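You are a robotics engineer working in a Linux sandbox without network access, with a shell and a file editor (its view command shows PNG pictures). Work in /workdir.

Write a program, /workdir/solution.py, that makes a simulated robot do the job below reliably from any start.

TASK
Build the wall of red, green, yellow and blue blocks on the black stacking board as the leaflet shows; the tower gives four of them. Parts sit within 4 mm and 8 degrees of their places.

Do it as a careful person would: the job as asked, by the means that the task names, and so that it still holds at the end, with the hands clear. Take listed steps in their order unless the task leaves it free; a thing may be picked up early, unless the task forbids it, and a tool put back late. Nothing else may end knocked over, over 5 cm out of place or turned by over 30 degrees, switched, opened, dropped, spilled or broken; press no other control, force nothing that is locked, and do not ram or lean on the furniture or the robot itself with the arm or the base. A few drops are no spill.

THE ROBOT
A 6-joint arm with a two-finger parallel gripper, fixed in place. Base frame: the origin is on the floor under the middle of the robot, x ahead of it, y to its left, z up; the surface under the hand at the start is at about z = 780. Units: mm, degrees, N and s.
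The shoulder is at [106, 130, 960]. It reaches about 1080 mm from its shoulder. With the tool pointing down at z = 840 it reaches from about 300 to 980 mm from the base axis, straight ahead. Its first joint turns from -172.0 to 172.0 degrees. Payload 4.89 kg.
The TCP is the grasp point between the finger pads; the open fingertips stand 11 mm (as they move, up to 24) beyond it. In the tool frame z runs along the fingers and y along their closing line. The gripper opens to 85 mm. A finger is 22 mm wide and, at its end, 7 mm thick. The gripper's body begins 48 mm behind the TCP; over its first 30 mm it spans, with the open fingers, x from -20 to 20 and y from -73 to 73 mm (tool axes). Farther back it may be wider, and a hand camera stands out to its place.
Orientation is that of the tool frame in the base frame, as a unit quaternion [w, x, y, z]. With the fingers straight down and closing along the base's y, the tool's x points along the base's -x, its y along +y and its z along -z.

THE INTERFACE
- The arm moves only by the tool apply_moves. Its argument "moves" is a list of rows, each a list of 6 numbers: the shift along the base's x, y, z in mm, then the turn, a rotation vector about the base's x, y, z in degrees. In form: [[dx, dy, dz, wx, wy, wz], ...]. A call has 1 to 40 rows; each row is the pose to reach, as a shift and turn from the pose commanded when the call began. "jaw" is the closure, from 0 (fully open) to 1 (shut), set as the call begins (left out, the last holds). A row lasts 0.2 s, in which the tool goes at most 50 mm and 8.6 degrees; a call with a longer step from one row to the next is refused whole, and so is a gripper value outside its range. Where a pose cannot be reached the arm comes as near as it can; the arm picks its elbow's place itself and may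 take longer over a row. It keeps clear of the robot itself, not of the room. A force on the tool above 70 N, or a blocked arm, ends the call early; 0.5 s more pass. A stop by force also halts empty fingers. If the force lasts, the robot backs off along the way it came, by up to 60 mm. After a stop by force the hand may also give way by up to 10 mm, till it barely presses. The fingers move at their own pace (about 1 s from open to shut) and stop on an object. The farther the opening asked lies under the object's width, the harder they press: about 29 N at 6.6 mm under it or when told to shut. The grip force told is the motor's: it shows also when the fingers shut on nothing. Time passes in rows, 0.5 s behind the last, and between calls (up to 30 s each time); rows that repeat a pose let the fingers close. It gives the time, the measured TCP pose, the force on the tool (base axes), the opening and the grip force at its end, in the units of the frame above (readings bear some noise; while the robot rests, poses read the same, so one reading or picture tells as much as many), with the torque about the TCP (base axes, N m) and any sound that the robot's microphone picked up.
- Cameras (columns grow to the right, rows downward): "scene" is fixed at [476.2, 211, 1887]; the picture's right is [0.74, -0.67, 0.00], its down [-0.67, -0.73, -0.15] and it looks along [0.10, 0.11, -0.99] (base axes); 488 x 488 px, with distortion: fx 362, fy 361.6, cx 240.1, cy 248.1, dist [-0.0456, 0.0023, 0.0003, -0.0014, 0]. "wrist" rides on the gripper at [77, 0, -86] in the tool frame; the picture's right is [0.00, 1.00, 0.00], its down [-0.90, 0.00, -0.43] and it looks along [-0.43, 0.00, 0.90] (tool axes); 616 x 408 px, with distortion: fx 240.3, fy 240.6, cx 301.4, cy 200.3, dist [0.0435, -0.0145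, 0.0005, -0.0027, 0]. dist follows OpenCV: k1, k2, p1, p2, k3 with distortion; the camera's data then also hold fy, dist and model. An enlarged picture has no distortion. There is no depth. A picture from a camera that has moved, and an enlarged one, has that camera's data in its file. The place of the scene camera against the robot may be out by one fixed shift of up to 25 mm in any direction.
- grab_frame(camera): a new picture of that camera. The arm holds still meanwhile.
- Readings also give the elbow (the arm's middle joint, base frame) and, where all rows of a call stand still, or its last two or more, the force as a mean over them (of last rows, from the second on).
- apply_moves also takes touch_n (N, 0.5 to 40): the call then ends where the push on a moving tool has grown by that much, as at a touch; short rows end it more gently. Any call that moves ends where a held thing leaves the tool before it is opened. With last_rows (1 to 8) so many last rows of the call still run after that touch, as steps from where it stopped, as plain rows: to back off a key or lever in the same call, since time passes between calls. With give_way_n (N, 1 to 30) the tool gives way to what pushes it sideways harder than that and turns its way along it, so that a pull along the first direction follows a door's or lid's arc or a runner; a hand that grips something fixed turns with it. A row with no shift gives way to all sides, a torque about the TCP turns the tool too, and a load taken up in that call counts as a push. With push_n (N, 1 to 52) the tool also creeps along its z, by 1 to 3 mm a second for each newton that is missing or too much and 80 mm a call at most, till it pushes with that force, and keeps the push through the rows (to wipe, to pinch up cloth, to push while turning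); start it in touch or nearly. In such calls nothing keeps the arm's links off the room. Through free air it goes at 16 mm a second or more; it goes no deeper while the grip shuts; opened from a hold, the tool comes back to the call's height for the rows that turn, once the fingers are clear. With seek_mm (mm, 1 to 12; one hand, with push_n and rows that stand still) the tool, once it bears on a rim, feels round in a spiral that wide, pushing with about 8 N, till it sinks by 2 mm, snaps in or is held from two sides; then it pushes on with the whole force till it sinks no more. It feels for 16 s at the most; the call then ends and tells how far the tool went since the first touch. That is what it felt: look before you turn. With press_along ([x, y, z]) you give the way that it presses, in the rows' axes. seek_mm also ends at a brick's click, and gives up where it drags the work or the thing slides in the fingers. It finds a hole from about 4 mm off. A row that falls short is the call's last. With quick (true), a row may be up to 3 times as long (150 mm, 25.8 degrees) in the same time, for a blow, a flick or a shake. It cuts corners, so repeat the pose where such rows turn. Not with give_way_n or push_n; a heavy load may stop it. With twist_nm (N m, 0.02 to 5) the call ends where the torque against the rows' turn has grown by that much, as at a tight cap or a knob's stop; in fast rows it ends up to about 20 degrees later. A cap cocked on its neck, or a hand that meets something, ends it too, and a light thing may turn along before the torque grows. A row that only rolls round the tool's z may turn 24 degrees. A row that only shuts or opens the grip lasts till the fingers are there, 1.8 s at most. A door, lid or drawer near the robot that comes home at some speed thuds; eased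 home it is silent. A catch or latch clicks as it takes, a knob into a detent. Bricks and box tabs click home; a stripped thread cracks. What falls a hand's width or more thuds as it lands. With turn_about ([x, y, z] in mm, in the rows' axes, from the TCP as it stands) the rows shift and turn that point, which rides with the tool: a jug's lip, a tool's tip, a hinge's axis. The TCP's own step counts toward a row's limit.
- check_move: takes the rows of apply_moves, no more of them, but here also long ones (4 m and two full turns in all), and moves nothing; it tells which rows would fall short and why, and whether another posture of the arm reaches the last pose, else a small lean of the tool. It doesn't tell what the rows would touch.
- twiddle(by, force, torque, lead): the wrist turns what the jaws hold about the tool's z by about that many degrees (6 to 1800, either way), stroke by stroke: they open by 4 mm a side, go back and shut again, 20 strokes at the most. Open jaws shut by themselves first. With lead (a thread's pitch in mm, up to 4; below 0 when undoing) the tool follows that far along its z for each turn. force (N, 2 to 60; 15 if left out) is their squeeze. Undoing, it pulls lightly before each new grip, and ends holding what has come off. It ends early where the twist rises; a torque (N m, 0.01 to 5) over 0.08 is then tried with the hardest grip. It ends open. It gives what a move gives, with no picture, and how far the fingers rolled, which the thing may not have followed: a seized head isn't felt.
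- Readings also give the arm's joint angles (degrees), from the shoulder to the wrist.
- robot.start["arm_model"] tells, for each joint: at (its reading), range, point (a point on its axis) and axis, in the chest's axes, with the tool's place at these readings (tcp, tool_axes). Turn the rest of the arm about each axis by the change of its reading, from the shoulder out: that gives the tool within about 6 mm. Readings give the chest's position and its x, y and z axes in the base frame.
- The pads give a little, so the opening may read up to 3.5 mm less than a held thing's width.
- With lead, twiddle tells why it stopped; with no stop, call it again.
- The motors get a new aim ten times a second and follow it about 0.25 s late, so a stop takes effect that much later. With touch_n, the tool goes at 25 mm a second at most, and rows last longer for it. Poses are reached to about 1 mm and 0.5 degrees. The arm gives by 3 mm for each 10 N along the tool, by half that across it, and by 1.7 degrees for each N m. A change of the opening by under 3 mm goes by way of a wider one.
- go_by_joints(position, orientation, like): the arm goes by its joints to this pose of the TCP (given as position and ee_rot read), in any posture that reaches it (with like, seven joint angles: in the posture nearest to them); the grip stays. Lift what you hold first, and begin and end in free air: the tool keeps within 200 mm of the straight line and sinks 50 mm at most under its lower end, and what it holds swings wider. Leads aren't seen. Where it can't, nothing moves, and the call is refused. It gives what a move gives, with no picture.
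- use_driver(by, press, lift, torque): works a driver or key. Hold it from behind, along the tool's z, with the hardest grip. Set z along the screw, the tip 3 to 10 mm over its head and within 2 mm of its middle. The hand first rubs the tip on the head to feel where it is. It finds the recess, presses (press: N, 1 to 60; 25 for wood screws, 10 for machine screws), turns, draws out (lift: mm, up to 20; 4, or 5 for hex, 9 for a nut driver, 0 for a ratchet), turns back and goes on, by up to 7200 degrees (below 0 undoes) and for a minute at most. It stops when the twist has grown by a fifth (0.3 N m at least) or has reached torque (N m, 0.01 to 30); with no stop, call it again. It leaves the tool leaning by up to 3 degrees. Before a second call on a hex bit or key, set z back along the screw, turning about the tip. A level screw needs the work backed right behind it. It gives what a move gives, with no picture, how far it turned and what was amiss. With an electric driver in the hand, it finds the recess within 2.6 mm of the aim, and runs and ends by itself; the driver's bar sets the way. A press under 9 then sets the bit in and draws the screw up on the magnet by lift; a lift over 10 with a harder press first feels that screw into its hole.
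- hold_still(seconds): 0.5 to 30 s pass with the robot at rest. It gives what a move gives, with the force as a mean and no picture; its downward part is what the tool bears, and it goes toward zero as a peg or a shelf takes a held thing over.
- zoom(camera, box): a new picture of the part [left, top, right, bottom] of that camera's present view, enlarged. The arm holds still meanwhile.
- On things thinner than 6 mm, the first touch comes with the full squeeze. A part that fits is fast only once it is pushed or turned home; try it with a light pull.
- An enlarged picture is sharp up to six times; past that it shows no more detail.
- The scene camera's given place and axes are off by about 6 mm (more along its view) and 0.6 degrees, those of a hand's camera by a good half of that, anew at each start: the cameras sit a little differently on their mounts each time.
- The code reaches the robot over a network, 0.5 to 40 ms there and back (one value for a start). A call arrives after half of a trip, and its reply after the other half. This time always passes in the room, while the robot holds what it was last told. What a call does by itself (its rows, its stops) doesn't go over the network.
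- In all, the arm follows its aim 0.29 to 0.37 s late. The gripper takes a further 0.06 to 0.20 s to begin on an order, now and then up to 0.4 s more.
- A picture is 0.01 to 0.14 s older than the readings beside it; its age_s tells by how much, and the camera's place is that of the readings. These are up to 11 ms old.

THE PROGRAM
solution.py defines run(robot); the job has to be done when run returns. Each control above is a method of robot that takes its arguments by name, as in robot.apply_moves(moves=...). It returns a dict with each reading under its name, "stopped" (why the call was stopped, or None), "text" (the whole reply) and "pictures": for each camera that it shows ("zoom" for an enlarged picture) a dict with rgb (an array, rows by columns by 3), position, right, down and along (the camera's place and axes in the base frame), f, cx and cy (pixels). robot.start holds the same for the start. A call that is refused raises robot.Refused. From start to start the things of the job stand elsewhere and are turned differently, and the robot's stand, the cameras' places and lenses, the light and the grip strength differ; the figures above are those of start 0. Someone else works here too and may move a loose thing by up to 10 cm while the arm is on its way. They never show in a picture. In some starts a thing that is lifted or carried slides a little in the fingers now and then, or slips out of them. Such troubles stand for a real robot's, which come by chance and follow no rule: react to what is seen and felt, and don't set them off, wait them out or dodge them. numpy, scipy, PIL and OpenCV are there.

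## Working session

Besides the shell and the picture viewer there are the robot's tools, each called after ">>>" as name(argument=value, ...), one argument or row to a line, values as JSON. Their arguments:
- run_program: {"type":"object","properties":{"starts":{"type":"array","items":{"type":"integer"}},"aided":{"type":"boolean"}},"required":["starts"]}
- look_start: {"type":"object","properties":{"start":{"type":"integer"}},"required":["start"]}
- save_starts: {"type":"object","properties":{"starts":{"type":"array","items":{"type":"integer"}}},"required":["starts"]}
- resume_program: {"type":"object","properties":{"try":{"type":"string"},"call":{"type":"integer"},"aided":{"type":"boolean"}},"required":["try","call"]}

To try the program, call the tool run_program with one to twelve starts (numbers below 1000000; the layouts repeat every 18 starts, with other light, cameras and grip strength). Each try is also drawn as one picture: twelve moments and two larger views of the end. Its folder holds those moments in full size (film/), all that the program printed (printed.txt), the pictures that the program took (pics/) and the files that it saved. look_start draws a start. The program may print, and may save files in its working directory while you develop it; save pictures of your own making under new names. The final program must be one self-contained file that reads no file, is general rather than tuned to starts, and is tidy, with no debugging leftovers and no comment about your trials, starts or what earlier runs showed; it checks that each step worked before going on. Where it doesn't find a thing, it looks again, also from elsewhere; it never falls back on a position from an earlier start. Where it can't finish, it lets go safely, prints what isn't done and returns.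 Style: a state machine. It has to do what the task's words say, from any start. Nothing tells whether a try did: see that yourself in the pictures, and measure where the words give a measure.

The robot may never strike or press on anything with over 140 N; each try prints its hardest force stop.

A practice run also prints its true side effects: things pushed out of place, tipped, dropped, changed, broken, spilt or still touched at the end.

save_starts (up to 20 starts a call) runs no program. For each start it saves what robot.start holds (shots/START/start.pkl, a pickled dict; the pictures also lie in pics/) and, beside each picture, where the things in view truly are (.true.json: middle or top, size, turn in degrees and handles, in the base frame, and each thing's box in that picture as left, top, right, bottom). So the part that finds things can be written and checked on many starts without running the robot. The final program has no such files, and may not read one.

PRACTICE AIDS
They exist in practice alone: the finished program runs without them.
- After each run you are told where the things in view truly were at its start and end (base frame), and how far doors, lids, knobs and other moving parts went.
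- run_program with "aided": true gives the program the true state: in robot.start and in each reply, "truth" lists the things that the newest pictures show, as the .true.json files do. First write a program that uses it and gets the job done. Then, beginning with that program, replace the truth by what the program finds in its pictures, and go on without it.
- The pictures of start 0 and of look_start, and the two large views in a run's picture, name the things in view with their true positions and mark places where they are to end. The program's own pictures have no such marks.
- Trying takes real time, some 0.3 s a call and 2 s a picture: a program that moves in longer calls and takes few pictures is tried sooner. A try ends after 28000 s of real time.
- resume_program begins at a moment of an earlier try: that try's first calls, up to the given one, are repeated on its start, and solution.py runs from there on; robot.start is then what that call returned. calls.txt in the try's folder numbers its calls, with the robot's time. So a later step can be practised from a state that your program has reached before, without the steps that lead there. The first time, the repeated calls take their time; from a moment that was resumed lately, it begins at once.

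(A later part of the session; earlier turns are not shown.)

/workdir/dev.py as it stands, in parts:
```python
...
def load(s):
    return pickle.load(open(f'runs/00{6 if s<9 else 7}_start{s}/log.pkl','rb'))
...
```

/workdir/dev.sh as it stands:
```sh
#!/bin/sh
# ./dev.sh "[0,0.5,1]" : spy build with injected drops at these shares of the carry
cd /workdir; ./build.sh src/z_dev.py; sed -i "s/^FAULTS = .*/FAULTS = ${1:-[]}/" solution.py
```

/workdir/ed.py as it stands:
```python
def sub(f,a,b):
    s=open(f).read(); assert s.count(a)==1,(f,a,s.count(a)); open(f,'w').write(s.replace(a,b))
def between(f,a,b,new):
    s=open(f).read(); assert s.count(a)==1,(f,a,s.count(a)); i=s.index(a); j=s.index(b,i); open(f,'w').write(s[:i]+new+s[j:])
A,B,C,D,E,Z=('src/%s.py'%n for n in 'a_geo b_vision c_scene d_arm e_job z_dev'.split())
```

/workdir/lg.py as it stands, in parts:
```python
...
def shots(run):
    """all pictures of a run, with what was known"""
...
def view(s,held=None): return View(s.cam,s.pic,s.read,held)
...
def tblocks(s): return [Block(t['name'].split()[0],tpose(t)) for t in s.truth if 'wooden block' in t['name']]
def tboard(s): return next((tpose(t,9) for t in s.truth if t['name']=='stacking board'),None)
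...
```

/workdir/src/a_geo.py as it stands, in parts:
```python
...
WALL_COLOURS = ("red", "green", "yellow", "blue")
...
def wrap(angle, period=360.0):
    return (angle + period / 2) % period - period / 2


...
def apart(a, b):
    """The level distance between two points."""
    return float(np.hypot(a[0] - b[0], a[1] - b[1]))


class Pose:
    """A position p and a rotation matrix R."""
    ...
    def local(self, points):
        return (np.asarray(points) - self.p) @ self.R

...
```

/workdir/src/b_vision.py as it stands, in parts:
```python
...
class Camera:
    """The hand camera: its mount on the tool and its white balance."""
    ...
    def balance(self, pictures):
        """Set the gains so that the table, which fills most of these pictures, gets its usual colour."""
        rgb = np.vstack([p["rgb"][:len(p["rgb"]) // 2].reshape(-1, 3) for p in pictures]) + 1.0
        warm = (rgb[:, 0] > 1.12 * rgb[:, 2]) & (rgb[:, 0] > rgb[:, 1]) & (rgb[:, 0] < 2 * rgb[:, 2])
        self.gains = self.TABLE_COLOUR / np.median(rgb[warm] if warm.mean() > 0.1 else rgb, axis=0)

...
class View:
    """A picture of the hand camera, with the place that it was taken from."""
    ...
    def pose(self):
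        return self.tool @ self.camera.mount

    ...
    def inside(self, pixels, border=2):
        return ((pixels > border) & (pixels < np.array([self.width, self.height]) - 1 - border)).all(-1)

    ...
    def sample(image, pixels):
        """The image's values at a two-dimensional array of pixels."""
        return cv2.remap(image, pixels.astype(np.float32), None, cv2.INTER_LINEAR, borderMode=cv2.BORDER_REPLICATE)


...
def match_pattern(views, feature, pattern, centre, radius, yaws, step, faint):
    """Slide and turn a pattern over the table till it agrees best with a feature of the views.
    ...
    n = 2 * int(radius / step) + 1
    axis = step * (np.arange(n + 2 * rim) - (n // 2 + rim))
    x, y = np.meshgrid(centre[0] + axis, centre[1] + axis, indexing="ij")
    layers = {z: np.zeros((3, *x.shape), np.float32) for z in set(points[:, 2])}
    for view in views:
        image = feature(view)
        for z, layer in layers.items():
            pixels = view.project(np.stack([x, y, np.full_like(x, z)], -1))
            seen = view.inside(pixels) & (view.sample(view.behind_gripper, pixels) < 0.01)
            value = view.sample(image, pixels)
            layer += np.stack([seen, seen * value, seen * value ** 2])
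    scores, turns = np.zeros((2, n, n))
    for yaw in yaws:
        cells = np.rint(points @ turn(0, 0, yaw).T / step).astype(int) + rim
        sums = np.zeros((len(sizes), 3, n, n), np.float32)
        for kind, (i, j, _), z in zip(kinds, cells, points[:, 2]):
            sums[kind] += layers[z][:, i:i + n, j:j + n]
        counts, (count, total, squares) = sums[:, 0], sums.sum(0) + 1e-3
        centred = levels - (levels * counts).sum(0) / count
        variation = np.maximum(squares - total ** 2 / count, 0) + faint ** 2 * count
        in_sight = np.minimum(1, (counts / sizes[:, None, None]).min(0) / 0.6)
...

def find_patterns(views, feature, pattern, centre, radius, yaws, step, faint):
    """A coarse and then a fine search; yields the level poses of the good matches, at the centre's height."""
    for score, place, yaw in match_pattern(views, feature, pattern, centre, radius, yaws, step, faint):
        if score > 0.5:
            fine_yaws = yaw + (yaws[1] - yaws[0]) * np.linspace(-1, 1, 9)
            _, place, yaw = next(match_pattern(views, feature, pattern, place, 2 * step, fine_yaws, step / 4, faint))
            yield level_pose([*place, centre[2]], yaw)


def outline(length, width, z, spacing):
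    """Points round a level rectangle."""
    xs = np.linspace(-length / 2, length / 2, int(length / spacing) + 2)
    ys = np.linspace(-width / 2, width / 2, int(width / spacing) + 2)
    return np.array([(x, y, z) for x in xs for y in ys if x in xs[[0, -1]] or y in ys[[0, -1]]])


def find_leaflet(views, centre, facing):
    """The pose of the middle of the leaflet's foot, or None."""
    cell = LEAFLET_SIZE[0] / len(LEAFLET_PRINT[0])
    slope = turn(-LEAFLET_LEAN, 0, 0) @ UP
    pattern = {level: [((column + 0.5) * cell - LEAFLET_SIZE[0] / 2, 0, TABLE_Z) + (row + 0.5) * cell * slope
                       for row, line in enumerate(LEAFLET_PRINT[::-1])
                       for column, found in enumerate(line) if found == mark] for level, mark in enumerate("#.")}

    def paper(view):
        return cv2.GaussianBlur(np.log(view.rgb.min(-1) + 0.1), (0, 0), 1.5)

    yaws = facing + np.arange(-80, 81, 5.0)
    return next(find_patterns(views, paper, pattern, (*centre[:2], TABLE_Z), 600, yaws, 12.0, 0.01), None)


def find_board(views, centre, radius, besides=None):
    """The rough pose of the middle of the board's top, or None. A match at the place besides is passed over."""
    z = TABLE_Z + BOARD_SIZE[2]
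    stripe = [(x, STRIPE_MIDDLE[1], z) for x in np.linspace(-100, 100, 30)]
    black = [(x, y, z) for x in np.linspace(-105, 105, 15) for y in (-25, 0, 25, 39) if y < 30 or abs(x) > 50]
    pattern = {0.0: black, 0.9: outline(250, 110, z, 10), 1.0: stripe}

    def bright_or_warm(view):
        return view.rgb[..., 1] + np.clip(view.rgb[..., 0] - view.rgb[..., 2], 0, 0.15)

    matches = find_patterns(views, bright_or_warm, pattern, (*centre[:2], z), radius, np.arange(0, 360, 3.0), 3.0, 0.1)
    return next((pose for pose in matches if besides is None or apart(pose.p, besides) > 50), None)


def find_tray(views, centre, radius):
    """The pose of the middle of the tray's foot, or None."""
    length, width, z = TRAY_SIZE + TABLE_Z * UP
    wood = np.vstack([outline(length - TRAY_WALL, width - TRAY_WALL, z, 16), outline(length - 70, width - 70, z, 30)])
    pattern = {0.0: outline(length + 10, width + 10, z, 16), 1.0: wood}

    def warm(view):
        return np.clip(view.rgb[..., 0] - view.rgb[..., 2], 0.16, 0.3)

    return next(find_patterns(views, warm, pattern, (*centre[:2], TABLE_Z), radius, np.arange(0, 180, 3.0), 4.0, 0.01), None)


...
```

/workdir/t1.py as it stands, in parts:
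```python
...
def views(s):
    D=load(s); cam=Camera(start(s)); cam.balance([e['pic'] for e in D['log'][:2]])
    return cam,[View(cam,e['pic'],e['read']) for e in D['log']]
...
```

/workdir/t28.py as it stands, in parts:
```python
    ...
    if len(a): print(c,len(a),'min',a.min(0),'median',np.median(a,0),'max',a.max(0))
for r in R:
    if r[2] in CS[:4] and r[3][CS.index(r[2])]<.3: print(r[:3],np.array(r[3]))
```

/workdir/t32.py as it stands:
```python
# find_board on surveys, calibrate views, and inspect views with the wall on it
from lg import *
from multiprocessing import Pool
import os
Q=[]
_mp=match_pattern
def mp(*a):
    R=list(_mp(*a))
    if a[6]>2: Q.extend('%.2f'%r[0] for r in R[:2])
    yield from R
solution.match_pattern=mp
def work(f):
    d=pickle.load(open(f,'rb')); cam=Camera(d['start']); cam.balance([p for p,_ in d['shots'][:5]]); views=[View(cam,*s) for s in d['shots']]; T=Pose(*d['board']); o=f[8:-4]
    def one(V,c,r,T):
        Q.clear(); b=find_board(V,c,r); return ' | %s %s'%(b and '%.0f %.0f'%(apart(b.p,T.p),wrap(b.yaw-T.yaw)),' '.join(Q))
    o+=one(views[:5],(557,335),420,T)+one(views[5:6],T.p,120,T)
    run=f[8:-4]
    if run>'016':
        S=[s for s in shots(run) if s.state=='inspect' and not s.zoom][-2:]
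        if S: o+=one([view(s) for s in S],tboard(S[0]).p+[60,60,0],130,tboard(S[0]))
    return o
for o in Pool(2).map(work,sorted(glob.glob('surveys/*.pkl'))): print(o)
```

View /workdir/tmp/a.png

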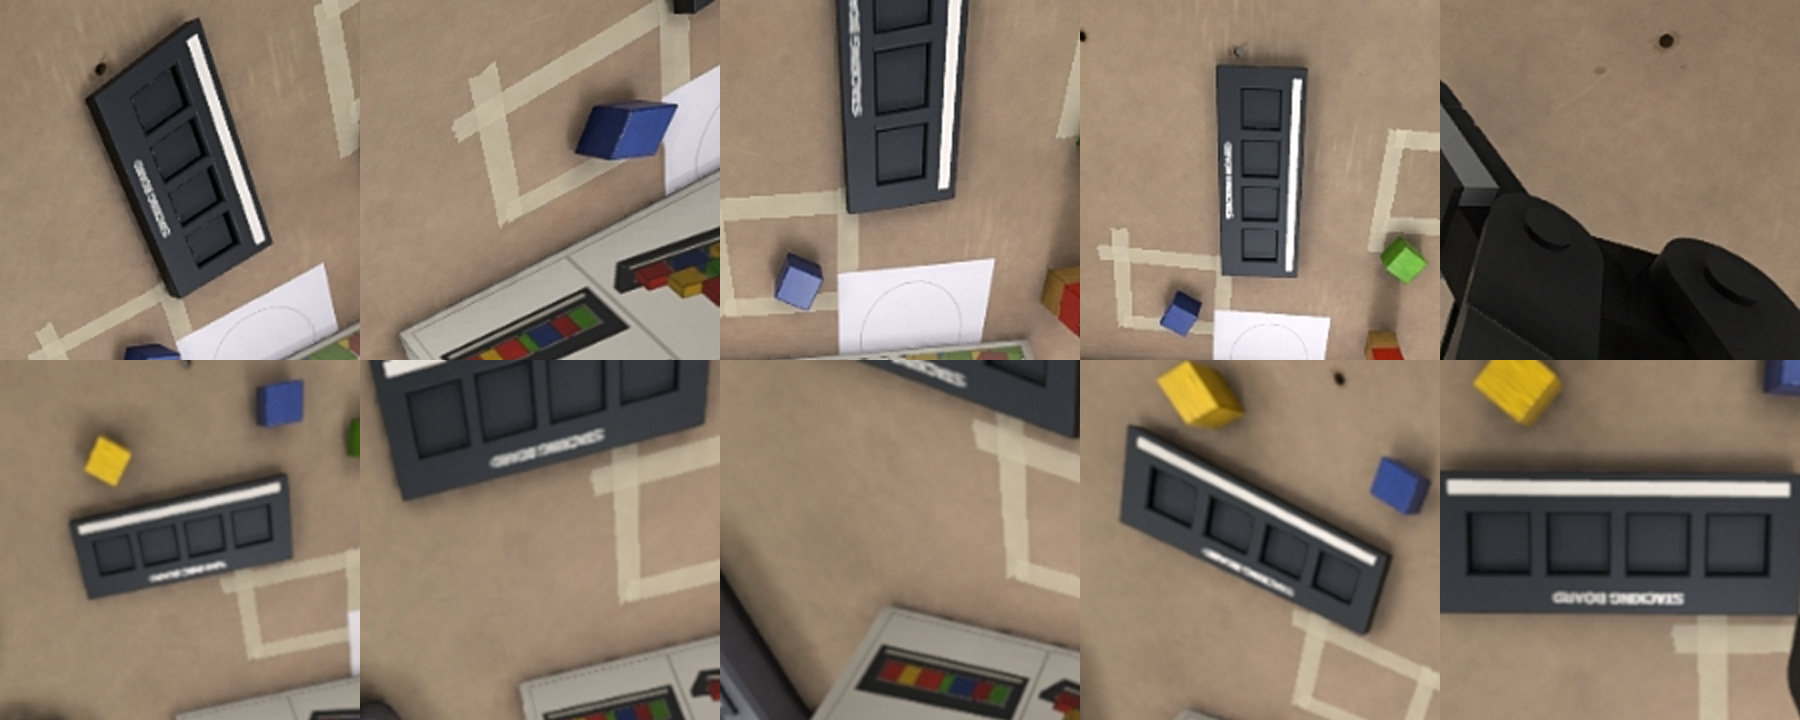

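```bash
cd /workdir && cat > t34.py <<'P'
from lg import *
from multiprocessing import Pool
z=798.
stripe=[(x,-35,z) for x in np.linspace(-100,100,30)]
black=[(x,y,z) for x in np.linspace(-105,105,15) for y in (-25,0,25,39) if y<30 or abs(x)>50]
black2=[(x,y,z) for x in np.linspace(-105,105,15) for y in (-43,-25,0,25,39) if y<30 or abs(x)>50]
def blocks(v): return np.max([v.colours[c] for c in WALL_COLOURS],0)
def bw(v): return v.rgb[...,1]+np.clip(v.rgb[...,0]-v.rgb[...,2],0,.15)
def bwb(v): return bw(v)*(1-blocks(v))
def mn(v): return v.rgb.min(-1)
def mnb(v): return mn(v)*(1-blocks(v))
V={'bw.9':(bw,{0:black,.9:outline(250,110,z,10),1:stripe}),
   'bwb.7rim':(bwb,{0:black2,.7:outline(250,110,z,10),1:stripe}),
   'bwb.7':(bwb,{0:black,.7:outline(250,110,z,10),1:stripe}),
   'mnb.5':(mnb,{0:black,.5:outline(250,110,z,10),1:stripe}),
   'mnb.5rim':(mnb,{0:black2,.5:outline(250,110,z,10),1:stripe}),
   }
def work(f):
    d=pickle.load(open(f,'rb')); cam=Camera(d['start']); cam.balance([p for p,_ in d['shots'][:5]]); views=[View(cam,*s) for s in d['shots']]; T=Pose(*d['board']); out=[]
    cases=[('survey',views[:5],(557,335),420,T)]
    if 'start34' not in f: cases.append(('close',views[5:6],T.p,120,T))
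    run=f[8:-4]
    if run>'016':
        S=[s for s in shots(run) if s.state=='inspect' and not s.zoom]
        for k in range(0,len(S)-1,2):
            if tboard(S[k]): cases.append(('insp',[view(s) for s in S[k:k+2]],tboard(S[k]).p+[60,60,0],130,tboard(S[k])))
    for kind,vs,c,r,T in cases:
        for name,(feat,pat) in V.items():
            tr=next(match_pattern(vs,feat,pat,T.p,15,T.yaw+np.arange(-3,4,3.),3.,.1))[0]
            fl=next(match_pattern(vs,feat,pat,T.p,45,180+T.yaw+np.arange(-6,7,3.),3.,.1))[0]
            R=list(match_pattern(vs,feat,pat,c,r,np.arange(0,360,3.),3.,.1))
            ot=max(s for s,p,y in R if apart(p,T.p)>50)
            out.append((kind,name,run,tr,fl,ot,apart(R[0][1],T.p)))
    return out
R=[o for w in Pool(2).map(work,sorted(glob.glob('surveys/*.pkl'))) for o in w]
for kind in ('survey','close','insp'):
    for name in V:
        A=np.array([r[3:] for r in R if r[:2]==(kind,name)])
        print(kind,name,len(A),'true min %.2f flip margin %.2f other margin %.2f other max %.2f err max %.0f'%(A[:,0].min(),(A[:,0]-A[:,1]).min(),(A[:,0]-A[:,2]).min(),A[:,2].max(),A[:,3].max()))
P
time python3 t34.py
```

```text
survey bw.9 36 true min 0.66 flip margin -0.04 other margin 0.14 other max 0.68 err max 17
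survey bwb.7rim 36 true min 0.56 flip margin 0.03 other margin 0.16 other max 0.70 err max 9
survey bwb.7 36 true min 0.65 flip margin -0.02 other margin 0.12 other max 0.74 err max 19
survey mnb.5 36 true min 0.58 flip margin 0.16 other margin 0.09 other max 0.74 err max 15
survey mnb.5rim 36 true min 0.48 flip margin 0.14 other margin 0.08 other max 0.71 err max 15
close bw.9 35 true min 0.82 flip margin -0.01 other margin 0.19 other max 0.66 err max 20
close bwb.7rim 35 true min 0.85 flip margin 0.23 other margin 0.18 other max 0.73 err max 9
close bwb.7 35 true min 0.87 flip margin 0.09 other margin 0.17 other max 0.74 err max 11
close mnb.5 35 true min 0.80 flip margin 0.28 other margin 0.11 other max 0.76 err max 11
close mnb.5rim 35 true min 0.79 flip margin 0.24 other margin 0.11 other max 0.75 err max 9
insp bw.9 65 true min 0.47 flip margin -0.10 other margin 0.05 other max 0.61 err max 47
insp bwb.7rim 65 true min 0.36 flip margin -0.11 other margin -0.02 other max 0.63 err max 30
insp bwb.7 65 true min 0.36 flip margin -0.22 other margin -0.13 other max 0.66 err max 30
insp mnb.5 65 true min 0.21 flip margin -0.21 other margin -0.27 other max 0.65 err max 267
insp mnb.5rim 65 true min 0.21 flip margin -0.20 other margin -0.15 other max 0.63 err max 93
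real	4m16.576s
user	7m36.572s
sys	0m2.323s
```

```bash
cd /workdir && cat > t35.py <<'P'
from lg import *
import os
for f in sorted(glob.glob('runs/01[0-7]_*/log.pkl')):
    run=f.split('/')[1]
    try: S=shots(run)
    except Exception as e: print(run,'x'); continue
    last=None
    for s in S:
        b=tboard(s)
        if b is None: continue
        if last is not None and apart(b.p,last.p)>10:
            print(run,s.n,s.state,'t',s.read['time'],'moved %.0f turned %.0f'%(apart(b.p,last.p),wrap(b.yaw-last.yaw)),'on board',sum((np.abs(b.local(k.pose.p)[:2])<(115,45)).all() for k in tblocks(s)))
        last=b
    # blocks moved without robot
P
python3 t35.py; ls runs
```

```text
011_start10 9 refine t 49.6 moved 77 turned -4 on board 0
017_start31 9 refine t 50.7 moved 78 turned 9 on board 0
002_start1
003_start0
003_start15
003_start8
004_start10
005_start10
006_start0
006_start1
006_start2
006_start3
006_start4
006_start5
006_start6
006_start7
006_start8
007_start10
007_start11
007_start12
007_start13
007_start14
007_start15
007_start16
007_start17
007_start9
008_start0
009_start12
009_start2
009_start3
009_start8
010_start1
010_start2
010_start3
010_start4
011_start10
011_start11
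011_start5
011_start6
011_start7
011_start9
012_start6
013_start6
014_start12
014_start13
014_start14
014_start15
014_start6
014_start8
015_start16
015_start17
015_start18
015_start19
015_start20
015_start21
015_start22
015_start23
015_start25
015_start27
016_start18
016_start28
016_start29
016_start30
017_start24
017_start26
017_start31
017_start32
017_start33
017_start34
```

```bash
cd /workdir && cat > e1.py <<'P'
from ed import *
sub(B,'''            seen = view.inside(pixels) & (view.sample(view.behind_gripper, pixels) < 0.01)
            value = view.sample(image, pixels)
            layer += np.stack([seen, seen * value, seen * value ** 2])
''','''            value = view.sample(image, pixels)
            seen = view.inside(pixels) & (view.sample(view.behind_gripper, pixels) < 0.01) & ~np.isnan(value)
            layer += np.where(seen, [np.ones_like(value), value, value ** 2], 0)
''')
P
python3 e1.py; ./dev.sh; python3 - <<'P'
s=open('/workdir/t34.py').read()
i=s.index("V={"); j=s.index("def work")
s=s[:i]+'''def bwn(v): return np.where(cv2.dilate(blocks(v),np.ones((3,3)))>.5,np.float32('nan'),bw(v))
V={'bwn.7rim':(bwn,{0:black2,.7:outline(250,110,z,10),1:stripe}),
   'bwn.7rim2':(bwn,{0:black2,.7:outline(244,104,z,10),1:stripe}),
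   }
'''+s[j:]
s+='''
for r in R:
    if r[0]=='insp' and r[1]=='bwn.7rim' and (r[3]-r[4]<.05 or r[3]-r[5]<.05 or r[6]>14): print(r[2],np.round(r[3:],2).tolist())
'''
open('/workdir/t34.py','w').write(s)
P
time python3 t34.py
```

```text
survey bwn.7rim 36 true min 0.56 flip margin 0.03 other margin 0.16 other max 0.70 err max 9
survey bwn.7rim2 36 true min 0.51 flip margin -0.03 other margin 0.12 other max 0.68 err max 19
close bwn.7rim 35 true min 0.85 flip margin 0.23 other margin 0.19 other max 0.72 err max 9
close bwn.7rim2 35 true min 0.80 flip margin 0.20 other margin 0.19 other max 0.71 err max 9
insp bwn.7rim 65 true min 0.21 flip margin -0.27 other margin -0.20 other max 0.62 err max 52
insp bwn.7rim2 65 true min 0.25 flip margin -0.24 other margin -0.16 other max 0.59 err max 50
016_start18 [0.52, 0.49, 0.43, 4.24]
016_start18 [0.54, 0.5, 0.41, 8.49]
016_start18 [0.41, 0.51, 0.43, 48.47]
016_start18 [0.55, 0.52, 0.45, 8.49]
016_start18 [0.33, 0.52, 0.46, 48.37]
016_start18 [0.3, 0.5, 0.5, 51.61]
016_start28 [0.21, 0.49, 0.37, 24.74]
016_start29 [0.25, 0.49, 0.4, 24.74]
017_start32 [0.34, 0.48, 0.39, 49.93]
017_start32 [0.37, 0.48, 0.39, 49.93]
real	1m50.371s
user	3m17.470s
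sys	0m2.331s
```

```bash
cd /workdir && cat > e1.py <<'P'
from ed import *
sub(B,'''            value = view.sample(image, pixels)
            seen = view.inside(pixels) & (view.sample(view.behind_gripper, pixels) < 0.01) & ~np.isnan(value)
            layer += np.where(seen, [np.ones_like(value), value, value ** 2], 0)
''','''            seen = view.inside(pixels) & (view.sample(view.behind_gripper, pixels) < 0.01)
            value = view.sample(image, pixels)
            layer += np.stack([seen, seen * value, seen * value ** 2])
''')
sub(B,'for y in (-25, 0, 25, 39) if','for y in (-43, -25, 0, 25, 39) if')
sub(B,'{0.0: black, 0.9: outline','{0.0: black, 0.7: outline')
sub(B,'''        return view.rgb[..., 1] + np.clip(view.rgb[..., 0] - view.rgb[..., 2], 0, 0.15)
''','''        blocks = np.max([view.colours[colour] for colour in WALL_COLOURS], axis=0)
        return (view.rgb[..., 1] + np.clip(view.rgb[..., 0] - view.rgb[..., 2], 0, 0.15)) * (1 - blocks)
''')
P
python3 e1.py; ./dev.sh; python3 t32.py
```

```text
010_start1 | 4 1 0.86 0.58 | 2 1 0.90 0.64
010_start2 | 6 -0 0.81 0.57 | 5 -0 0.90 0.67
010_start3 | 5 0 0.89 0.58 | 7 0 0.91 0.64
010_start4 | 8 -0 0.82 0.60 | 7 0 0.86 0.67
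011_start10 | 2 0 0.82 0.57 | 2 0 0.91 0.69
011_start11 | 6 0 0.87 0.62 | 7 0 0.92 0.69
011_start5 | 4 -0 0.88 0.55 | 2 -0 0.91 0.64
011_start6 | 7 0 0.75 0.52 | 6 -1 0.91 0.63
011_start7 | 6 -0 0.74 0.58 | 6 -0 0.88 0.61
011_start9 | 4 0 0.84 0.57 | 3 0 0.90 0.63
014_start12 | 3 1 0.85 0.56 | 3 -0 0.89 0.59
014_start13 | 9 0 0.79 0.52 | 2 0 0.89 0.61
014_start14 | 2 0 0.85 0.62 | 8 -0 0.88 0.69
014_start15 | 7 0 0.85 0.61 | 4 0 0.90 0.68
014_start6 | 8 0 0.75 0.51 | 4 -1 0.91 0.63
014_start8 | 3 0 0.79 0.59 | 3 0 0.87 0.59
015_start16 | 1 1 0.72 0.49 | 5 -1 0.91 0.66
015_start17 | 3 0 0.87 0.60 | 2 -0 0.90 0.63
015_start18 | 5 -0 0.78 0.53 | 4 -0 0.84 0.63
015_start19 | 4 0 0.87 0.55 | 6 1 0.90 0.64
015_start20 | 5 1 0.86 0.58 | 6 -0 0.91 0.69
015_start21 | 6 0 0.89 0.60 | 5 0 0.91 0.65
015_start22 | 5 0 0.73 0.55 | 2 0 0.88 0.73
015_start23 | 6 1 0.87 0.59 | 5 1 0.90 0.63
015_start25 | 3 -0 0.85 0.70 | 9 -0 0.89 0.65
015_start27 | 9 0 0.88 0.61 | 10 1 0.90 0.63
016_start18 | 4 -0 0.78 0.53 | 4 -0 0.84 0.62 | None 0.39 0.37
016_start28 | 6 0 0.83 0.58 | 3 0 0.91 0.66 | 2 179 0.52 0.35
016_start29 | 4 0 0.84 0.64 | 4 0 0.92 0.69 | 7 -179 0.51 0.35
016_start30 | 10 -0 0.81 0.51 | 6 1 0.88 0.61 | 3 1 0.71 0.39
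017_start24 | 2 0 0.78 0.57 | 2 0 0.91 0.64 | 3 0 0.78 0.49
017_start26 | 4 0 0.89 0.65 | 6 0 0.89 0.63 | 5 0 0.76 0.46
017_start31 | 5 1 0.81 0.48 | 1 0 0.90 0.64 | 4 -0 0.76 0.46
017_start32 | 3 0 0.74 0.52 | 3 0 0.87 0.64 | None 0.48 0.35
017_start33 | 4 -0 0.83 0.56 | 6 -0 0.90 0.67 | 3 -0 0.73 0.46
017_start34 | 3 -1 0.56 0.40 | None 0.01 0.00
```

>>> run_program(
  starts=[34,35,36,37,38,39],
  aided=true,
)

```text
start 34: the program ran to its end; ended at 344 s after 182 calls; force stops 0; side effects: none; picture: runs/018_start34/film.png
truly, at the start (base frame, mm): stacking board middle [484.0, 469.0, 789.0], turned -132.0 degrees; green wooden block middle [419.0, 646.0, 797.0], turned 102.0 degrees; yellow wooden block middle [886.0, 33.0, 802.0], turned -133.0 degrees; blue wooden block middle [511.0, 734.0, 937.0], turned 53.0 degrees; red wooden block middle [512.0, 734.0, 902.0], turned 48.0 degrees; red wooden block middle [511.0, 734.0, 867.0], turned 46.0 degrees; green wooden block middle [627.0, 218.0, 797.0], turned 130.0 degrees; yellow wooden block middle [792.0, 253.0, 797.0], turned -22.0 degrees; blue wooden block middle [667.0, 529.0, 797.0], turned -163.0 degrees; red wooden block middle [512.0, 735.0, 832.0], turned 49.0 degrees
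truly, at the end (base frame, mm): stacking board middle [484.0, 469.0, 789.0], turned -132.0 degrees; green wooden block middle [484.0, 469.0, 842.0], turned 138.0 degrees; yellow wooden block middle [450.0, 432.0, 842.0], turned -42.0 degrees; blue wooden block middle [467.0, 450.0, 807.0], turned 47.0 degrees; red wooden block middle [433.0, 413.0, 807.0], turned 48.0 degrees; red wooden block middle [518.0, 506.0, 842.0], turned 48.0 degrees; green wooden block middle [535.0, 524.0, 807.0], turned 138.0 degrees; yellow wooden block middle [501.0, 488.0, 807.0], turned 48.0 degrees; blue wooden block middle [500.0, 488.0, 877.0], turned -132.0 degrees; red wooden block middle [467.0, 450.0, 877.0], turned 48.0 degrees
truly, parts that move: pendant enabling bar slides from 0 (shut) to 2 (open) mm: -0 at the start, -0 to -0 on the way, -0 at the end; pendant speed key slides from 0 (shut) to 2 (open) mm: -0 at the start, -0 to -0 on the way, -0 at the end; green test key slides from 0 (shut) to 2 (open) mm: -0 at the start, -0 to -0 on the way, -0 at the end; tester power switch turns from -18 (shut) to 18 (open) degrees: -18 at the start, -18 to -18 on the way, -18 at the end; pendant store key slides from 0 (shut) to 2 (open) mm: -0 at the start, -0 to -0 on the way, -0 at the end
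blue block set in the wall; 1 in place
red block set in the wall; 2 in place
green block set in the wall; 3 in place
yellow block set in the wall; 4 in place
red block set in the wall; 5 in place
green block set in the wall; 6 in place
yellow block set in the wall; 7 in place
red block set in the wall; 8 in place
blue block set in the wall; 9 in place
the wall is built

start 35: the program ran to its end; ended at 353 s after 182 calls; force stops 0; side effects: none; picture: runs/018_start35/film.png
truly, at the start (base frame, mm): stacking board middle [527.0, 287.0, 789.0], turned -94.0 degrees; green wooden block middle [327.0, 493.0, 797.0], turned -36.0 degrees; yellow wooden block middle [882.0, 2.0, 802.0], turned 124.0 degrees; blue wooden block middle [454.0, 680.0, 937.0], turned 27.0 degrees; red wooden block middle [454.0, 680.0, 902.0], turned 22.0 degrees; red wooden block middle [454.0, 680.0, 867.0], turned 20.0 degrees; green wooden block middle [457.0, 771.0, 797.0], turned 98.0 degrees; yellow wooden block middle [660.0, 195.0, 797.0], turned -166.0 degrees; blue wooden block middle [627.0, 414.0, 797.0], turned 86.0 degrees; red wooden block middle [455.0, 680.0, 832.0], turned 23.0 degrees
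truly, at the end (base frame, mm): stacking board middle [527.0, 287.0, 789.0], turned -94.0 degrees; green wooden block middle [533.0, 362.0, 807.0], turned -4.0 degrees; yellow wooden block middle [524.0, 236.0, 842.0], turned 86.0 degrees; blue wooden block middle [526.0, 262.0, 807.0], turned -94.0 degrees; red wooden block middle [522.0, 213.0, 807.0], turned -94.0 degrees; red wooden block middle [530.0, 339.0, 842.0], turned -94.0 degrees; green wooden block middle [527.0, 286.0, 842.0], turned 86.0 degrees; yellow wooden block middle [530.0, 311.0, 807.0], turned -94.0 degrees; blue wooden block middle [529.0, 312.0, 877.0], turned -4.0 degrees; red wooden block middle [526.0, 262.0, 877.0], turned -94.0 degrees
truly, parts that move: pendant enabling bar slides from 0 (shut) to 2 (open) mm: -0 at the start, -0 to -0 on the way, -0 at the end; green test key slides from 0 (shut) to 2 (open) mm: -0 at the start, -0 to -0 on the way, -0 at the end; pendant store key slides from 0 (shut) to 2 (open) mm: -0 at the start, -0 to -0 on the way, -0 at the end
blue block set in the wall; 1 in place
red block set in the wall; 2 in place
green block set in the wall; 3 in place
yellow block set in the wall; 4 in place
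red block set in the wall; 5 in place
yellow block set in the wall; 6 in place
green block set in the wall; 7 in place
red block set in the wall; 8 in place
blue block set in the wall; 9 in place
the wall is built

start 36: the program ran to its end; ended at 353 s after 197 calls; force stops 0; side effects: none; picture: runs/018_start36/film.png
truly, at the start (base frame, mm): stacking board middle [521.0, 329.0, 789.0], turned 122.0 degrees; green wooden block middle [546.0, 582.0, 797.0], turned 66.0 degrees; yellow wooden block middle [876.0, -3.0, 802.0], turned 56.0 degrees; blue wooden block middle [507.0, 726.0, 937.0], turned 70.0 degrees; red wooden block middle [507.0, 726.0, 902.0], turned 65.0 degrees; red wooden block middle [507.0, 726.0, 867.0], turned 63.0 degrees; green wooden block middle [827.0, 447.0, 797.0], turned -36.0 degrees; yellow wooden block middle [741.0, 381.0, 797.0], turned -39.0 degrees; blue wooden block middle [390.0, 524.0, 797.0], turned -111.0 degrees; red wooden block middle [507.0, 727.0, 832.0], turned 66.0 degrees; orange wooden block middle [822.0, 42.0, 802.0], turned 45.0 degrees; white wooden block middle [860.0, 94.0, 802.0], turned 57.0 degrees
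truly, at the end (base frame, mm): stacking board middle [521.0, 329.0, 789.0], turned 122.0 degrees; green wooden block middle [561.0, 264.0, 807.0], turned 122.0 degrees; yellow wooden block middle [494.0, 372.0, 842.0], turned 122.0 degrees; blue wooden block middle [508.0, 349.0, 807.0], turned 122.0 degrees; red wooden block middle [481.0, 392.0, 807.0], turned 122.0 degrees; red wooden block middle [547.0, 287.0, 842.0], turned -58.0 degrees; green wooden block middle [521.0, 328.0, 842.0], turned 32.0 degrees; yellow wooden block middle [535.0, 306.0, 807.0], turned 32.0 degrees; blue wooden block middle [535.0, 307.0, 877.0], turned -58.0 degrees; red wooden block middle [508.0, 350.0, 877.0], turned 122.0 degrees
truly, parts that move: pendant enabling bar slides from 0 (shut) to 2 (open) mm: -0 at the start, -0 to -0 on the way, -0 at the end; green test key slides from 0 (shut) to 2 (open) mm: -0 at the start, -0 to -0 on the way, -0 at the end; front probe pin slides from 0 (shut) to 2 (open) mm: -0 at the start, -0 to -0 on the way, -0 at the end; tester power switch turns from -18 (shut) to 18 (open) degrees: -18 at the start, -18 to -18 on the way, -18 at the end; pendant speed key slides from 0 (shut) to 2 (open) mm: -0 at the start, -0 to -0 on the way, -0 at the end; pendant store key slides from 0 (shut) to 2 (open) mm: -0 at the start, -0 to -0 on the way, -0 at the end; pendant home key slides from 0 (shut) to 2 (open) mm: -0 at the start, -0 to -0 on the way, -0 at the end
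blue block set in the wall; 1 in place
red block set in the wall; 2 in place
green block set in the wall; 3 in place
yellow block set in the wall; 4 in place
red block set in the wall; 5 in place
yellow block set in the wall; 6 in place
green block set in the wall; 7 in place
red block set in the wall; 8 in place
blue block set in the wall; 9 in place
the wall is built

start 37: the program ran to its end; ended at 366 s after 191 calls; force stops 0; side effects: none; picture: runs/018_start37/film.png
truly, at the start (base frame, mm): stacking board middle [655.0, 239.0, 789.0], turned -63.0 degrees; green wooden block middle [557.0, 371.0, 797.0], turned -141.0 degrees; yellow wooden block middle [814.0, -13.0, 802.0], turned -102.0 degrees; blue wooden block middle [498.0, 690.0, 937.0], turned 42.0 degrees; red wooden block middle [499.0, 691.0, 902.0], turned 37.0 degrees; red wooden block middle [498.0, 690.0, 867.0], turned 35.0 degrees; green wooden block middle [427.0, 287.0, 797.0], turned -93.0 degrees; yellow wooden block middle [620.0, -94.0, 797.0], turned -176.0 degrees; blue wooden block middle [281.0, 458.0, 797.0], turned 160.0 degrees; red wooden block middle [499.0, 691.0, 832.0], turned 38.0 degrees
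truly, at the end (base frame, mm): stacking board middle [655.0, 239.0, 789.0], turned -63.0 degrees; green wooden block middle [655.0, 240.0, 842.0], turned 117.0 degrees; yellow wooden block middle [677.0, 195.0, 842.0], turned -153.0 degrees; blue wooden block middle [666.0, 217.0, 807.0], turned -63.0 degrees; red wooden block middle [689.0, 173.0, 807.0], turned -63.0 degrees; red wooden block middle [632.0, 285.0, 842.0], turned -63.0 degrees; green wooden block middle [620.0, 307.0, 807.0], turned -153.0 degrees; yellow wooden block middle [644.0, 261.0, 807.0], turned -63.0 degrees; blue wooden block middle [643.0, 261.0, 877.0], turned -153.0 degrees; red wooden block middle [667.0, 217.0, 877.0], turned -63.0 degrees
truly, parts that move: pendant enabling bar slides from 0 (shut) to 2 (open) mm: -0 at the start, -0 to -0 on the way, -0 at the end; green test key slides from 0 (shut) to 2 (open) mm: -0 at the start, -0 to -0 on the way, -0 at the end
blue block set in the wall; 1 in place
red block set in the wall; 2 in place
green block set in the wall; 3 in place
yellow block set in the wall; 4 in place
red block set in the wall; 5 in place
green block set in the wall; 6 in place
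yellow block set in the wall; 7 in place
red block set in the wall; 8 in place
blue block set in the wall; 9 in place
the wall is built

start 38: the program ran to its end; ended at 343 s after 184 calls; force stops 0; side effects: none; picture: runs/018_start38/film.png
truly, at the start (base frame, mm): stacking board middle [525.0, 384.0, 789.0], turned -129.0 degrees; green wooden block middle [391.0, 679.0, 797.0], turned -2.0 degrees; yellow wooden block middle [748.0, 26.0, 802.0], turned 64.0 degrees; blue wooden block middle [443.0, 731.0, 937.0], turned 17.0 degrees; red wooden block middle [443.0, 731.0, 902.0], turned 12.0 degrees; red wooden block middle [442.0, 731.0, 867.0], turned 10.0 degrees; green wooden block middle [350.0, 613.0, 797.0], turned -151.0 degrees; yellow wooden block middle [564.0, 174.0, 797.0], turned -167.0 degrees; blue wooden block middle [371.0, 403.0, 797.0], turned 77.0 degrees; red wooden block middle [443.0, 732.0, 832.0], turned 13.0 degrees
truly, at the end (base frame, mm): stacking board middle [525.0, 384.0, 789.0], turned -129.0 degrees; green wooden block middle [525.0, 383.0, 842.0], turned -39.0 degrees; yellow wooden block middle [494.0, 344.0, 842.0], turned 141.0 degrees; blue wooden block middle [509.0, 364.0, 807.0], turned 51.0 degrees; red wooden block middle [478.0, 325.0, 807.0], turned 51.0 degrees; red wooden block middle [557.0, 423.0, 842.0], turned 51.0 degrees; green wooden block middle [573.0, 443.0, 807.0], turned -129.0 degrees; yellow wooden block middle [541.0, 403.0, 807.0], turned -128.0 degrees; blue wooden block middle [540.0, 403.0, 877.0], turned 51.0 degrees; red wooden block middle [509.0, 363.0, 877.0], turned 51.0 degrees
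truly, parts that move: pendant enabling bar slides from 0 (shut) to 2 (open) mm: -0 at the start, -0 to -0 on the way, -0 at the end; green test key slides from 0 (shut) to 2 (open) mm: -0 at the start, -0 to -0 on the way, -0 at the end; tester power switch turns from -18 (shut) to 18 (open) degrees: -18 at the start, -18 to -18 on the way, -18 at the end
blue block set in the wall; 1 in place
red block set in the wall; 2 in place
yellow block set in the wall; 3 in place
green block set in the wall; 4 in place
red block set in the wall; 5 in place
yellow block set in the wall; 6 in place
green block set in the wall; 7 in place
red block set in the wall; 8 in place
blue block set in the wall; 9 in place
the wall is built

start 39: the program ran to its end; ended at 373 s after 192 calls; force stops 0; side effects: none; picture: runs/018_start39/film.png
truly, at the start (base frame, mm): stacking board middle [542.0, 266.0, 789.0], turned -16.0 degrees; green wooden block middle [324.0, 663.0, 797.0], turned 83.0 degrees; yellow wooden block middle [845.0, 72.0, 802.0], turned -64.0 degrees; blue wooden block middle [459.0, 805.0, 937.0], turned 18.0 degrees; red wooden block middle [459.0, 805.0, 902.0], turned 13.0 degrees; red wooden block middle [459.0, 805.0, 867.0], turned 11.0 degrees; green wooden block middle [494.0, 737.0, 797.0], turned 144.0 degrees; yellow wooden block middle [782.0, 354.0, 797.0], turned 135.0 degrees; blue wooden block middle [494.0, 473.0, 797.0], turned -93.0 degrees; red wooden block middle [460.0, 805.0, 832.0], turned 14.0 degrees
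truly, at the end (base frame, mm): stacking board middle [542.0, 266.0, 789.0], turned -16.0 degrees; green wooden block middle [469.0, 286.0, 807.0], turned -16.0 degrees; yellow wooden block middle [518.0, 273.0, 807.0], turned -16.0 degrees; blue wooden block middle [566.0, 261.0, 807.0], turned -16.0 degrees; red wooden block middle [615.0, 247.0, 807.0], turned -105.0 degrees; red wooden block middle [494.0, 280.0, 842.0], turned -16.0 degrees; green wooden block middle [542.0, 266.0, 842.0], turned 165.0 degrees; yellow wooden block middle [590.0, 254.0, 842.0], turned 74.0 degrees; blue wooden block middle [518.0, 274.0, 877.0], turned 75.0 degrees; red wooden block middle [566.0, 260.0, 877.0], turned -15.0 degrees
truly, parts that move: pendant enabling bar slides from 0 (shut) to 2 (open) mm: -0 at the start, -0 to -0 on the way, -0 at the end; green test key slides from 0 (shut) to 2 (open) mm: -0 at the start, -0 to -0 on the way, -0 at the end; tester power switch turns from -18 (shut) to 18 (open) degrees: -18 at the start, -18 to -18 on the way, -18 at the end; pendant speed key slides from 0 (shut) to 2 (open) mm: -0 at the start, -0 to -0 on the way, -0 at the end
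blue block set in the wall; 1 in place
red block set in the wall; 2 in place
green block set in the wall; 3 in place
yellow block set in the wall; 4 in place
red block set in the wall; 5 in place
yellow block set in the wall; 6 in place
green block set in the wall; 7 in place
red block set in the wall; 8 in place
blue block set in the wall; 9 in place
the wall is built
```

```bash
cd /workdir && cat score.py; python3 score.py $(ls runs | grep ^018); for r in runs/018*; do echo $r; grep -E "fit_board|mount" $r/trace.txt | head -8; grep -cE "^(SURVEY|RECOVER)" $r/trace.txt; grep -oE "^[A-Z_]+" $r/trace.txt | sort | uniq -c | tr '\n' ' '; echo; done
```

```text
# true errors in the wall at the last inspection, and the check's own measurements
from lg import *
ims=[]
for run in sys.argv[1:]:
    S=shots(run); I=[s for s in S if s.state=='inspect' and not s.zoom]
    if not I: print(run,'no inspect'); continue
    s=I[-1]; sc=Scene(); sc.board=tboard(s); o=[]
    for sl in SLOTS:
        p=sc.slot_pose(sl); b=min(tblocks(s),key=lambda b:np.linalg.norm(b.pose.p-p.p))
        o.append('%.1f%s'%(np.linalg.norm(b.pose.p-p.p),'' if b.colour==sl.colour else '!'))
    R={}
    for s in S:
        if s.zoom and s.state in('inspect','release'):
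            sc=scene(s); v=view(s); T=tblocks(s)
            for b in sc.blocks:
                if sc.on_board(b.pose.p) and (s.state=='inspect' or apart(b.pose.p,v.tool.p)<20 and sc.uncovered(b)):
                    t=min(T,key=lambda t:np.linalg.norm(t.pose.p-b.pose.p))
                    f=fit_cube([v],b.colour,b.pose,sc.SPANS,sc.obstacles(b)); e=apart(f.pose.p,t.pose.p)
                    R.setdefault(s.state,[]).append([e,apart(f.pose.p,b.pose.p),angle_between(f.pose,b.pose),f.quality,f.samples])
                    if f.quality<.65 or e>2 or apart(f.pose.p,b.pose.p)>2.7:
                        from t13 import draw_edges
                        a=draw_edges(v,b.colour,f.pose); cv2.putText(a,'%s %d %s q%.2f e%.1f n%d'%(run,s.n,b.colour,f.quality,e,f.samples),(2,18),0,.7,(255,255,0),2); ims.append(a)
    print(run,'true off',*o,'|',*['%s err %.1f/%.1f off<%.1f ang<%.1f q>%.2f n>%d;'%(k[:3],np.median(np.array(r)[:,0]),*np.max(r,0)[:3],*np.min(r,0)[3:]) for k,r in R.items()])
if ims: sheet(ims[:9],3); print(len(ims),'bad')
018_start34 true off 1.3 0.3 0.3 0.5 0.5 0.0 0.5 0.9 0.3 | rel err 0.7/0.8 off<0.6 ang<0.4 q>0.95 n>66; ins err 0.5/2.3 off<2.3 ang<3.7 q>0.84 n>18;
018_start35 true off 0.8 1.7 0.8 1.4 1.8 1.0 0.9 0.3 0.8 | rel err 0.7/1.1 off<1.3 ang<0.6 q>0.97 n>66; ins err 0.9/1.4 off<1.9 ang<5.8 q>0.77 n>19;
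018_start36 true off 0.9 1.8 1.4 1.1 1.0 1.0 0.4 0.9 0.5 | rel err 0.5/0.8 off<1.0 ang<0.5 q>0.95 n>66; ins err 1.0/1.7 off<1.9 ang<5.9 q>0.55 n>19;
018_start37 true off 0.9 0.6 0.6 1.4 1.1 1.0 1.3 0.7 0.7 | rel err 0.6/1.0 off<0.8 ang<0.2 q>0.94 n>66; ins err 0.7/1.5 off<1.5 ang<4.7 q>0.91 n>18;
018_start38 true off 0.5 0.6 0.4 0.6 0.3 1.0 1.1 1.0 1.4 | rel err 1.0/1.3 off<0.9 ang<0.3 q>0.92 n>66; ins err 0.6/1.1 off<1.6 ang<3.6 q>0.84 n>19;
018_start39 true off 0.9 0.2 2.0 1.9 0.5 0.0 1.9 1.1 1.0 | rel err 0.4/1.0 off<1.2 ang<0.3 q>0.91 n>66; ins err 1.1/1.6 off<2.8 ang<2.6 q>0.51 n>18;
4 bad
runs/018_start34
   fit_board q 0.99 n 415
   board [484.2 469.3 798. ] -132.4 mount [ 0.3 -2.2  8.4] [-0.1  0.   0.1]
   fit_board q 0.99 n 732
   board [484.2 469.  798. ] -132.3 mount [-0.3 -2.9  8.1] [-0.2  0.2 -0. ]
1
      9 APPROACH       1 CALIBRATE       9 CARRY      13 CHOOSE       9 GRIP       3 INSPECT       1 REFINE       9 RELEASE       9 SET_DOWN       1 SURVEY       1 TAKE_STOCK 
runs/018_start35
   fit_board q 0.95 n 422
   board [526.9 286.6 798. ] -94.1 mount [0.8 1.7 3.7] [-0.2 -0.2  0.2]
   fit_board q 0.97 n 759
   board [527.1 286.7 798. ] -94.1 mount [-0.2  2.9  3.8] [ 0.  -0.1  0.2]
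1
      9 APPROACH       1 CALIBRATE       9 CARRY      13 CHOOSE       9 GRIP       3 INSPECT       1 REFINE       9 RELEASE       9 SET_DOWN       1 SURVEY       1 TAKE_STOCK 
runs/018_start36
   fit_board q 0.97 n 394
   board [521.  328.4 798. ] 121.8 mount [0.8 3.4 5.5] [-0.1  0.2 -0.2]
   fit_board q 0.97 n 741
   board [521.  328.4 798. ] 121.9 mount [0.8 2.5 5.6] [-0.2  0.2 -0.3]
1
      9 APPROACH       1 CALIBRATE      11 CARRY      13 CHOOSE       9 GRIP       5 INSPECT       1 REFINE       9 RELEASE       9 SET_DOWN       1 SURVEY       1 TAKE_STOCK 
runs/018_start37
   fit_board q 0.95 n 421
   board [654.8 239.2 798. ] -62.9 mount [-3.1 -0.2 -2.4] [ 0.5  0.3 -0.2]
   fit_board q 0.97 n 803
   board [654.9 239.3 798. ] -63.0 mount [-4.3 -0.2 -2.5] [0.5 0.5 0.1]
1
      9 APPROACH       1 CALIBRATE       9 CARRY      13 CHOOSE       9 GRIP       3 INSPECT       1 REFINE       9 RELEASE       9 SET_DOWN       1 SURVEY       1 TAKE_STOCK 
runs/018_start38
   fit_board q 0.99 n 421
   board [525.5 383.8 798. ] -128.8 mount [-1.3  0.5 -1.9] [-0.5 -0.   0.1]
   fit_board q 0.99 n 761
   board [525.3 383.9 798. ] -128.8 mount [-1.7  1.  -2.1] [-0.4  0.1  0.2]
1
     10 APPROACH       1 CALIBRATE       9 CARRY      13 CHOOSE       9 GRIP       3 INSPECT       1 REFINE       9 RELEASE       9 SET_DOWN       1 SURVEY       1 TAKE_STOCK 
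runs/018_start39
   fit_board q 0.96 n 420
   board [542.4 266.5 798. ] -15.6 mount [ 1.3 -0.3 -7.3] [0.  0.1 0.1]
   fit_board q 0.98 n 748
   board [542.3 266.5 798. ] -15.4 mount [ 1.2 -1.4 -7.5] [-0.2  0.1 -0. ]
1
     10 APPROACH       1 CALIBRATE      10 CARRY      13 CHOOSE       9 GRIP       4 INSPECT       1 REFINE       9 RELEASE       9 SET_DOWN       1 SURVEY       1 TAKE_STOCK 
```

View /workdir/runs/018_start34/film.png

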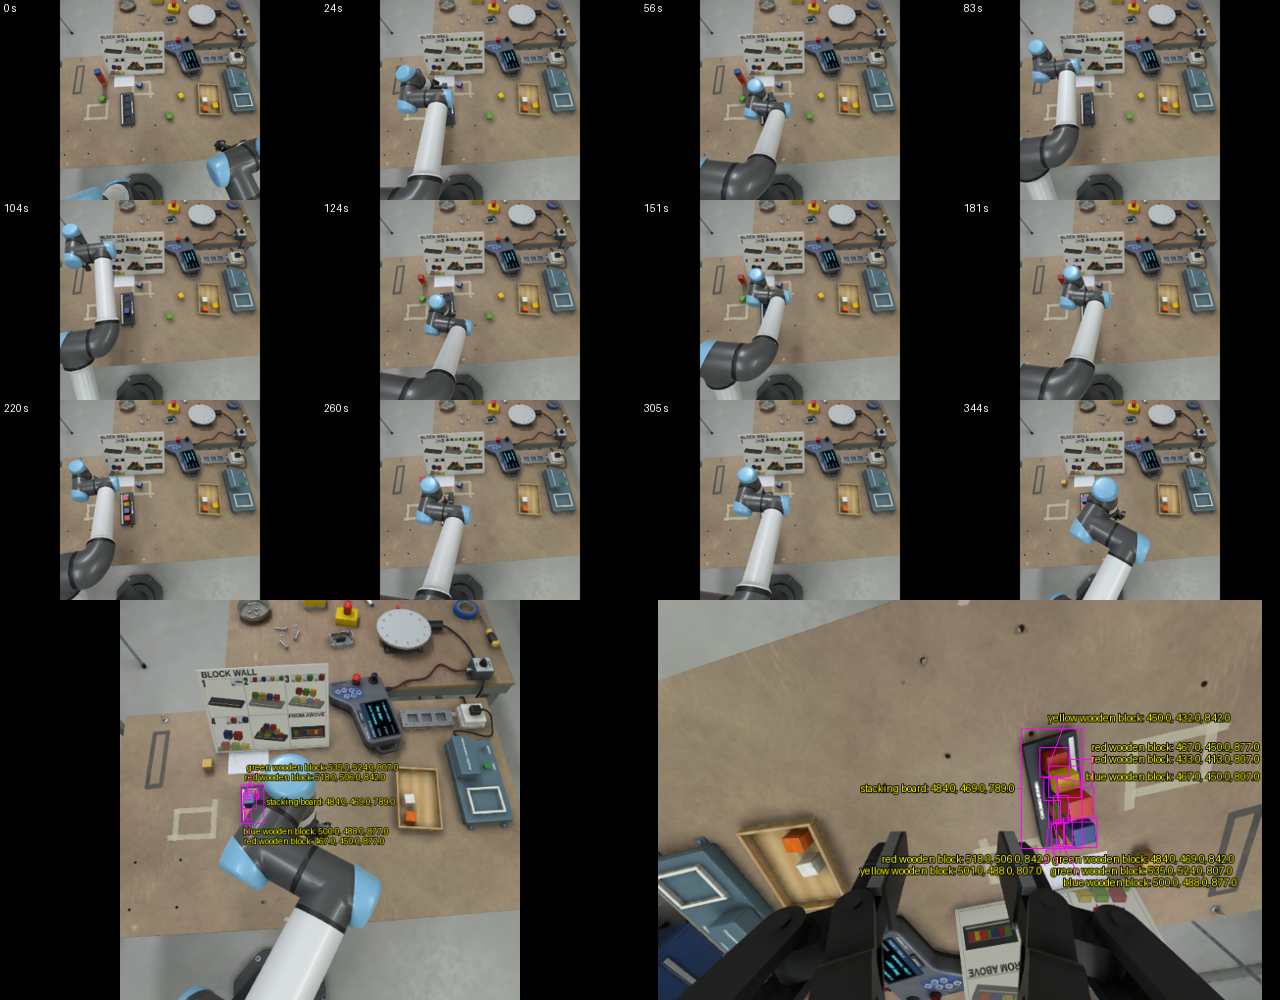

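```bash
cd /workdir && cat > e1.py <<'P'
from ed import *
sub(B,'def find_patterns(views, feature, pattern, centre, radius, yaws, step, faint):','def find_patterns(views, feature, pattern, centre, radius, yaws, step, faint=0.01, least=0.5):')
sub(B,'if score > 0.5:','if score > least:')
sub(B,'600, yaws, 12.0, 0.01), None)','600, yaws, 12.0), None)')
sub(B,'np.arange(0, 180, 3.0), 4.0, 0.01), None)','np.arange(0, 180, 3.0), 4.0), None)')
sub(B,'''    matches = find_patterns(views, bright_or_warm, pattern, (*centre[:2], z), radius, np.arange(0, 360, 3.0), 3.0, 0.1)
''','''    matches = find_patterns(views, bright_or_warm, pattern, (*centre[:2], z), radius, np.arange(0, 360, 3.0), 3.0,
                            faint=0.1, least=0.4)
''')
P
python3 e1.py; ./dev.sh; rm -rf src_v3; cp -r src src_v3; du -sh runs; df -h . | tail -1
```

```text
2.4G	runs
/dev/vda        252G  4.0G   78G   5% /
```

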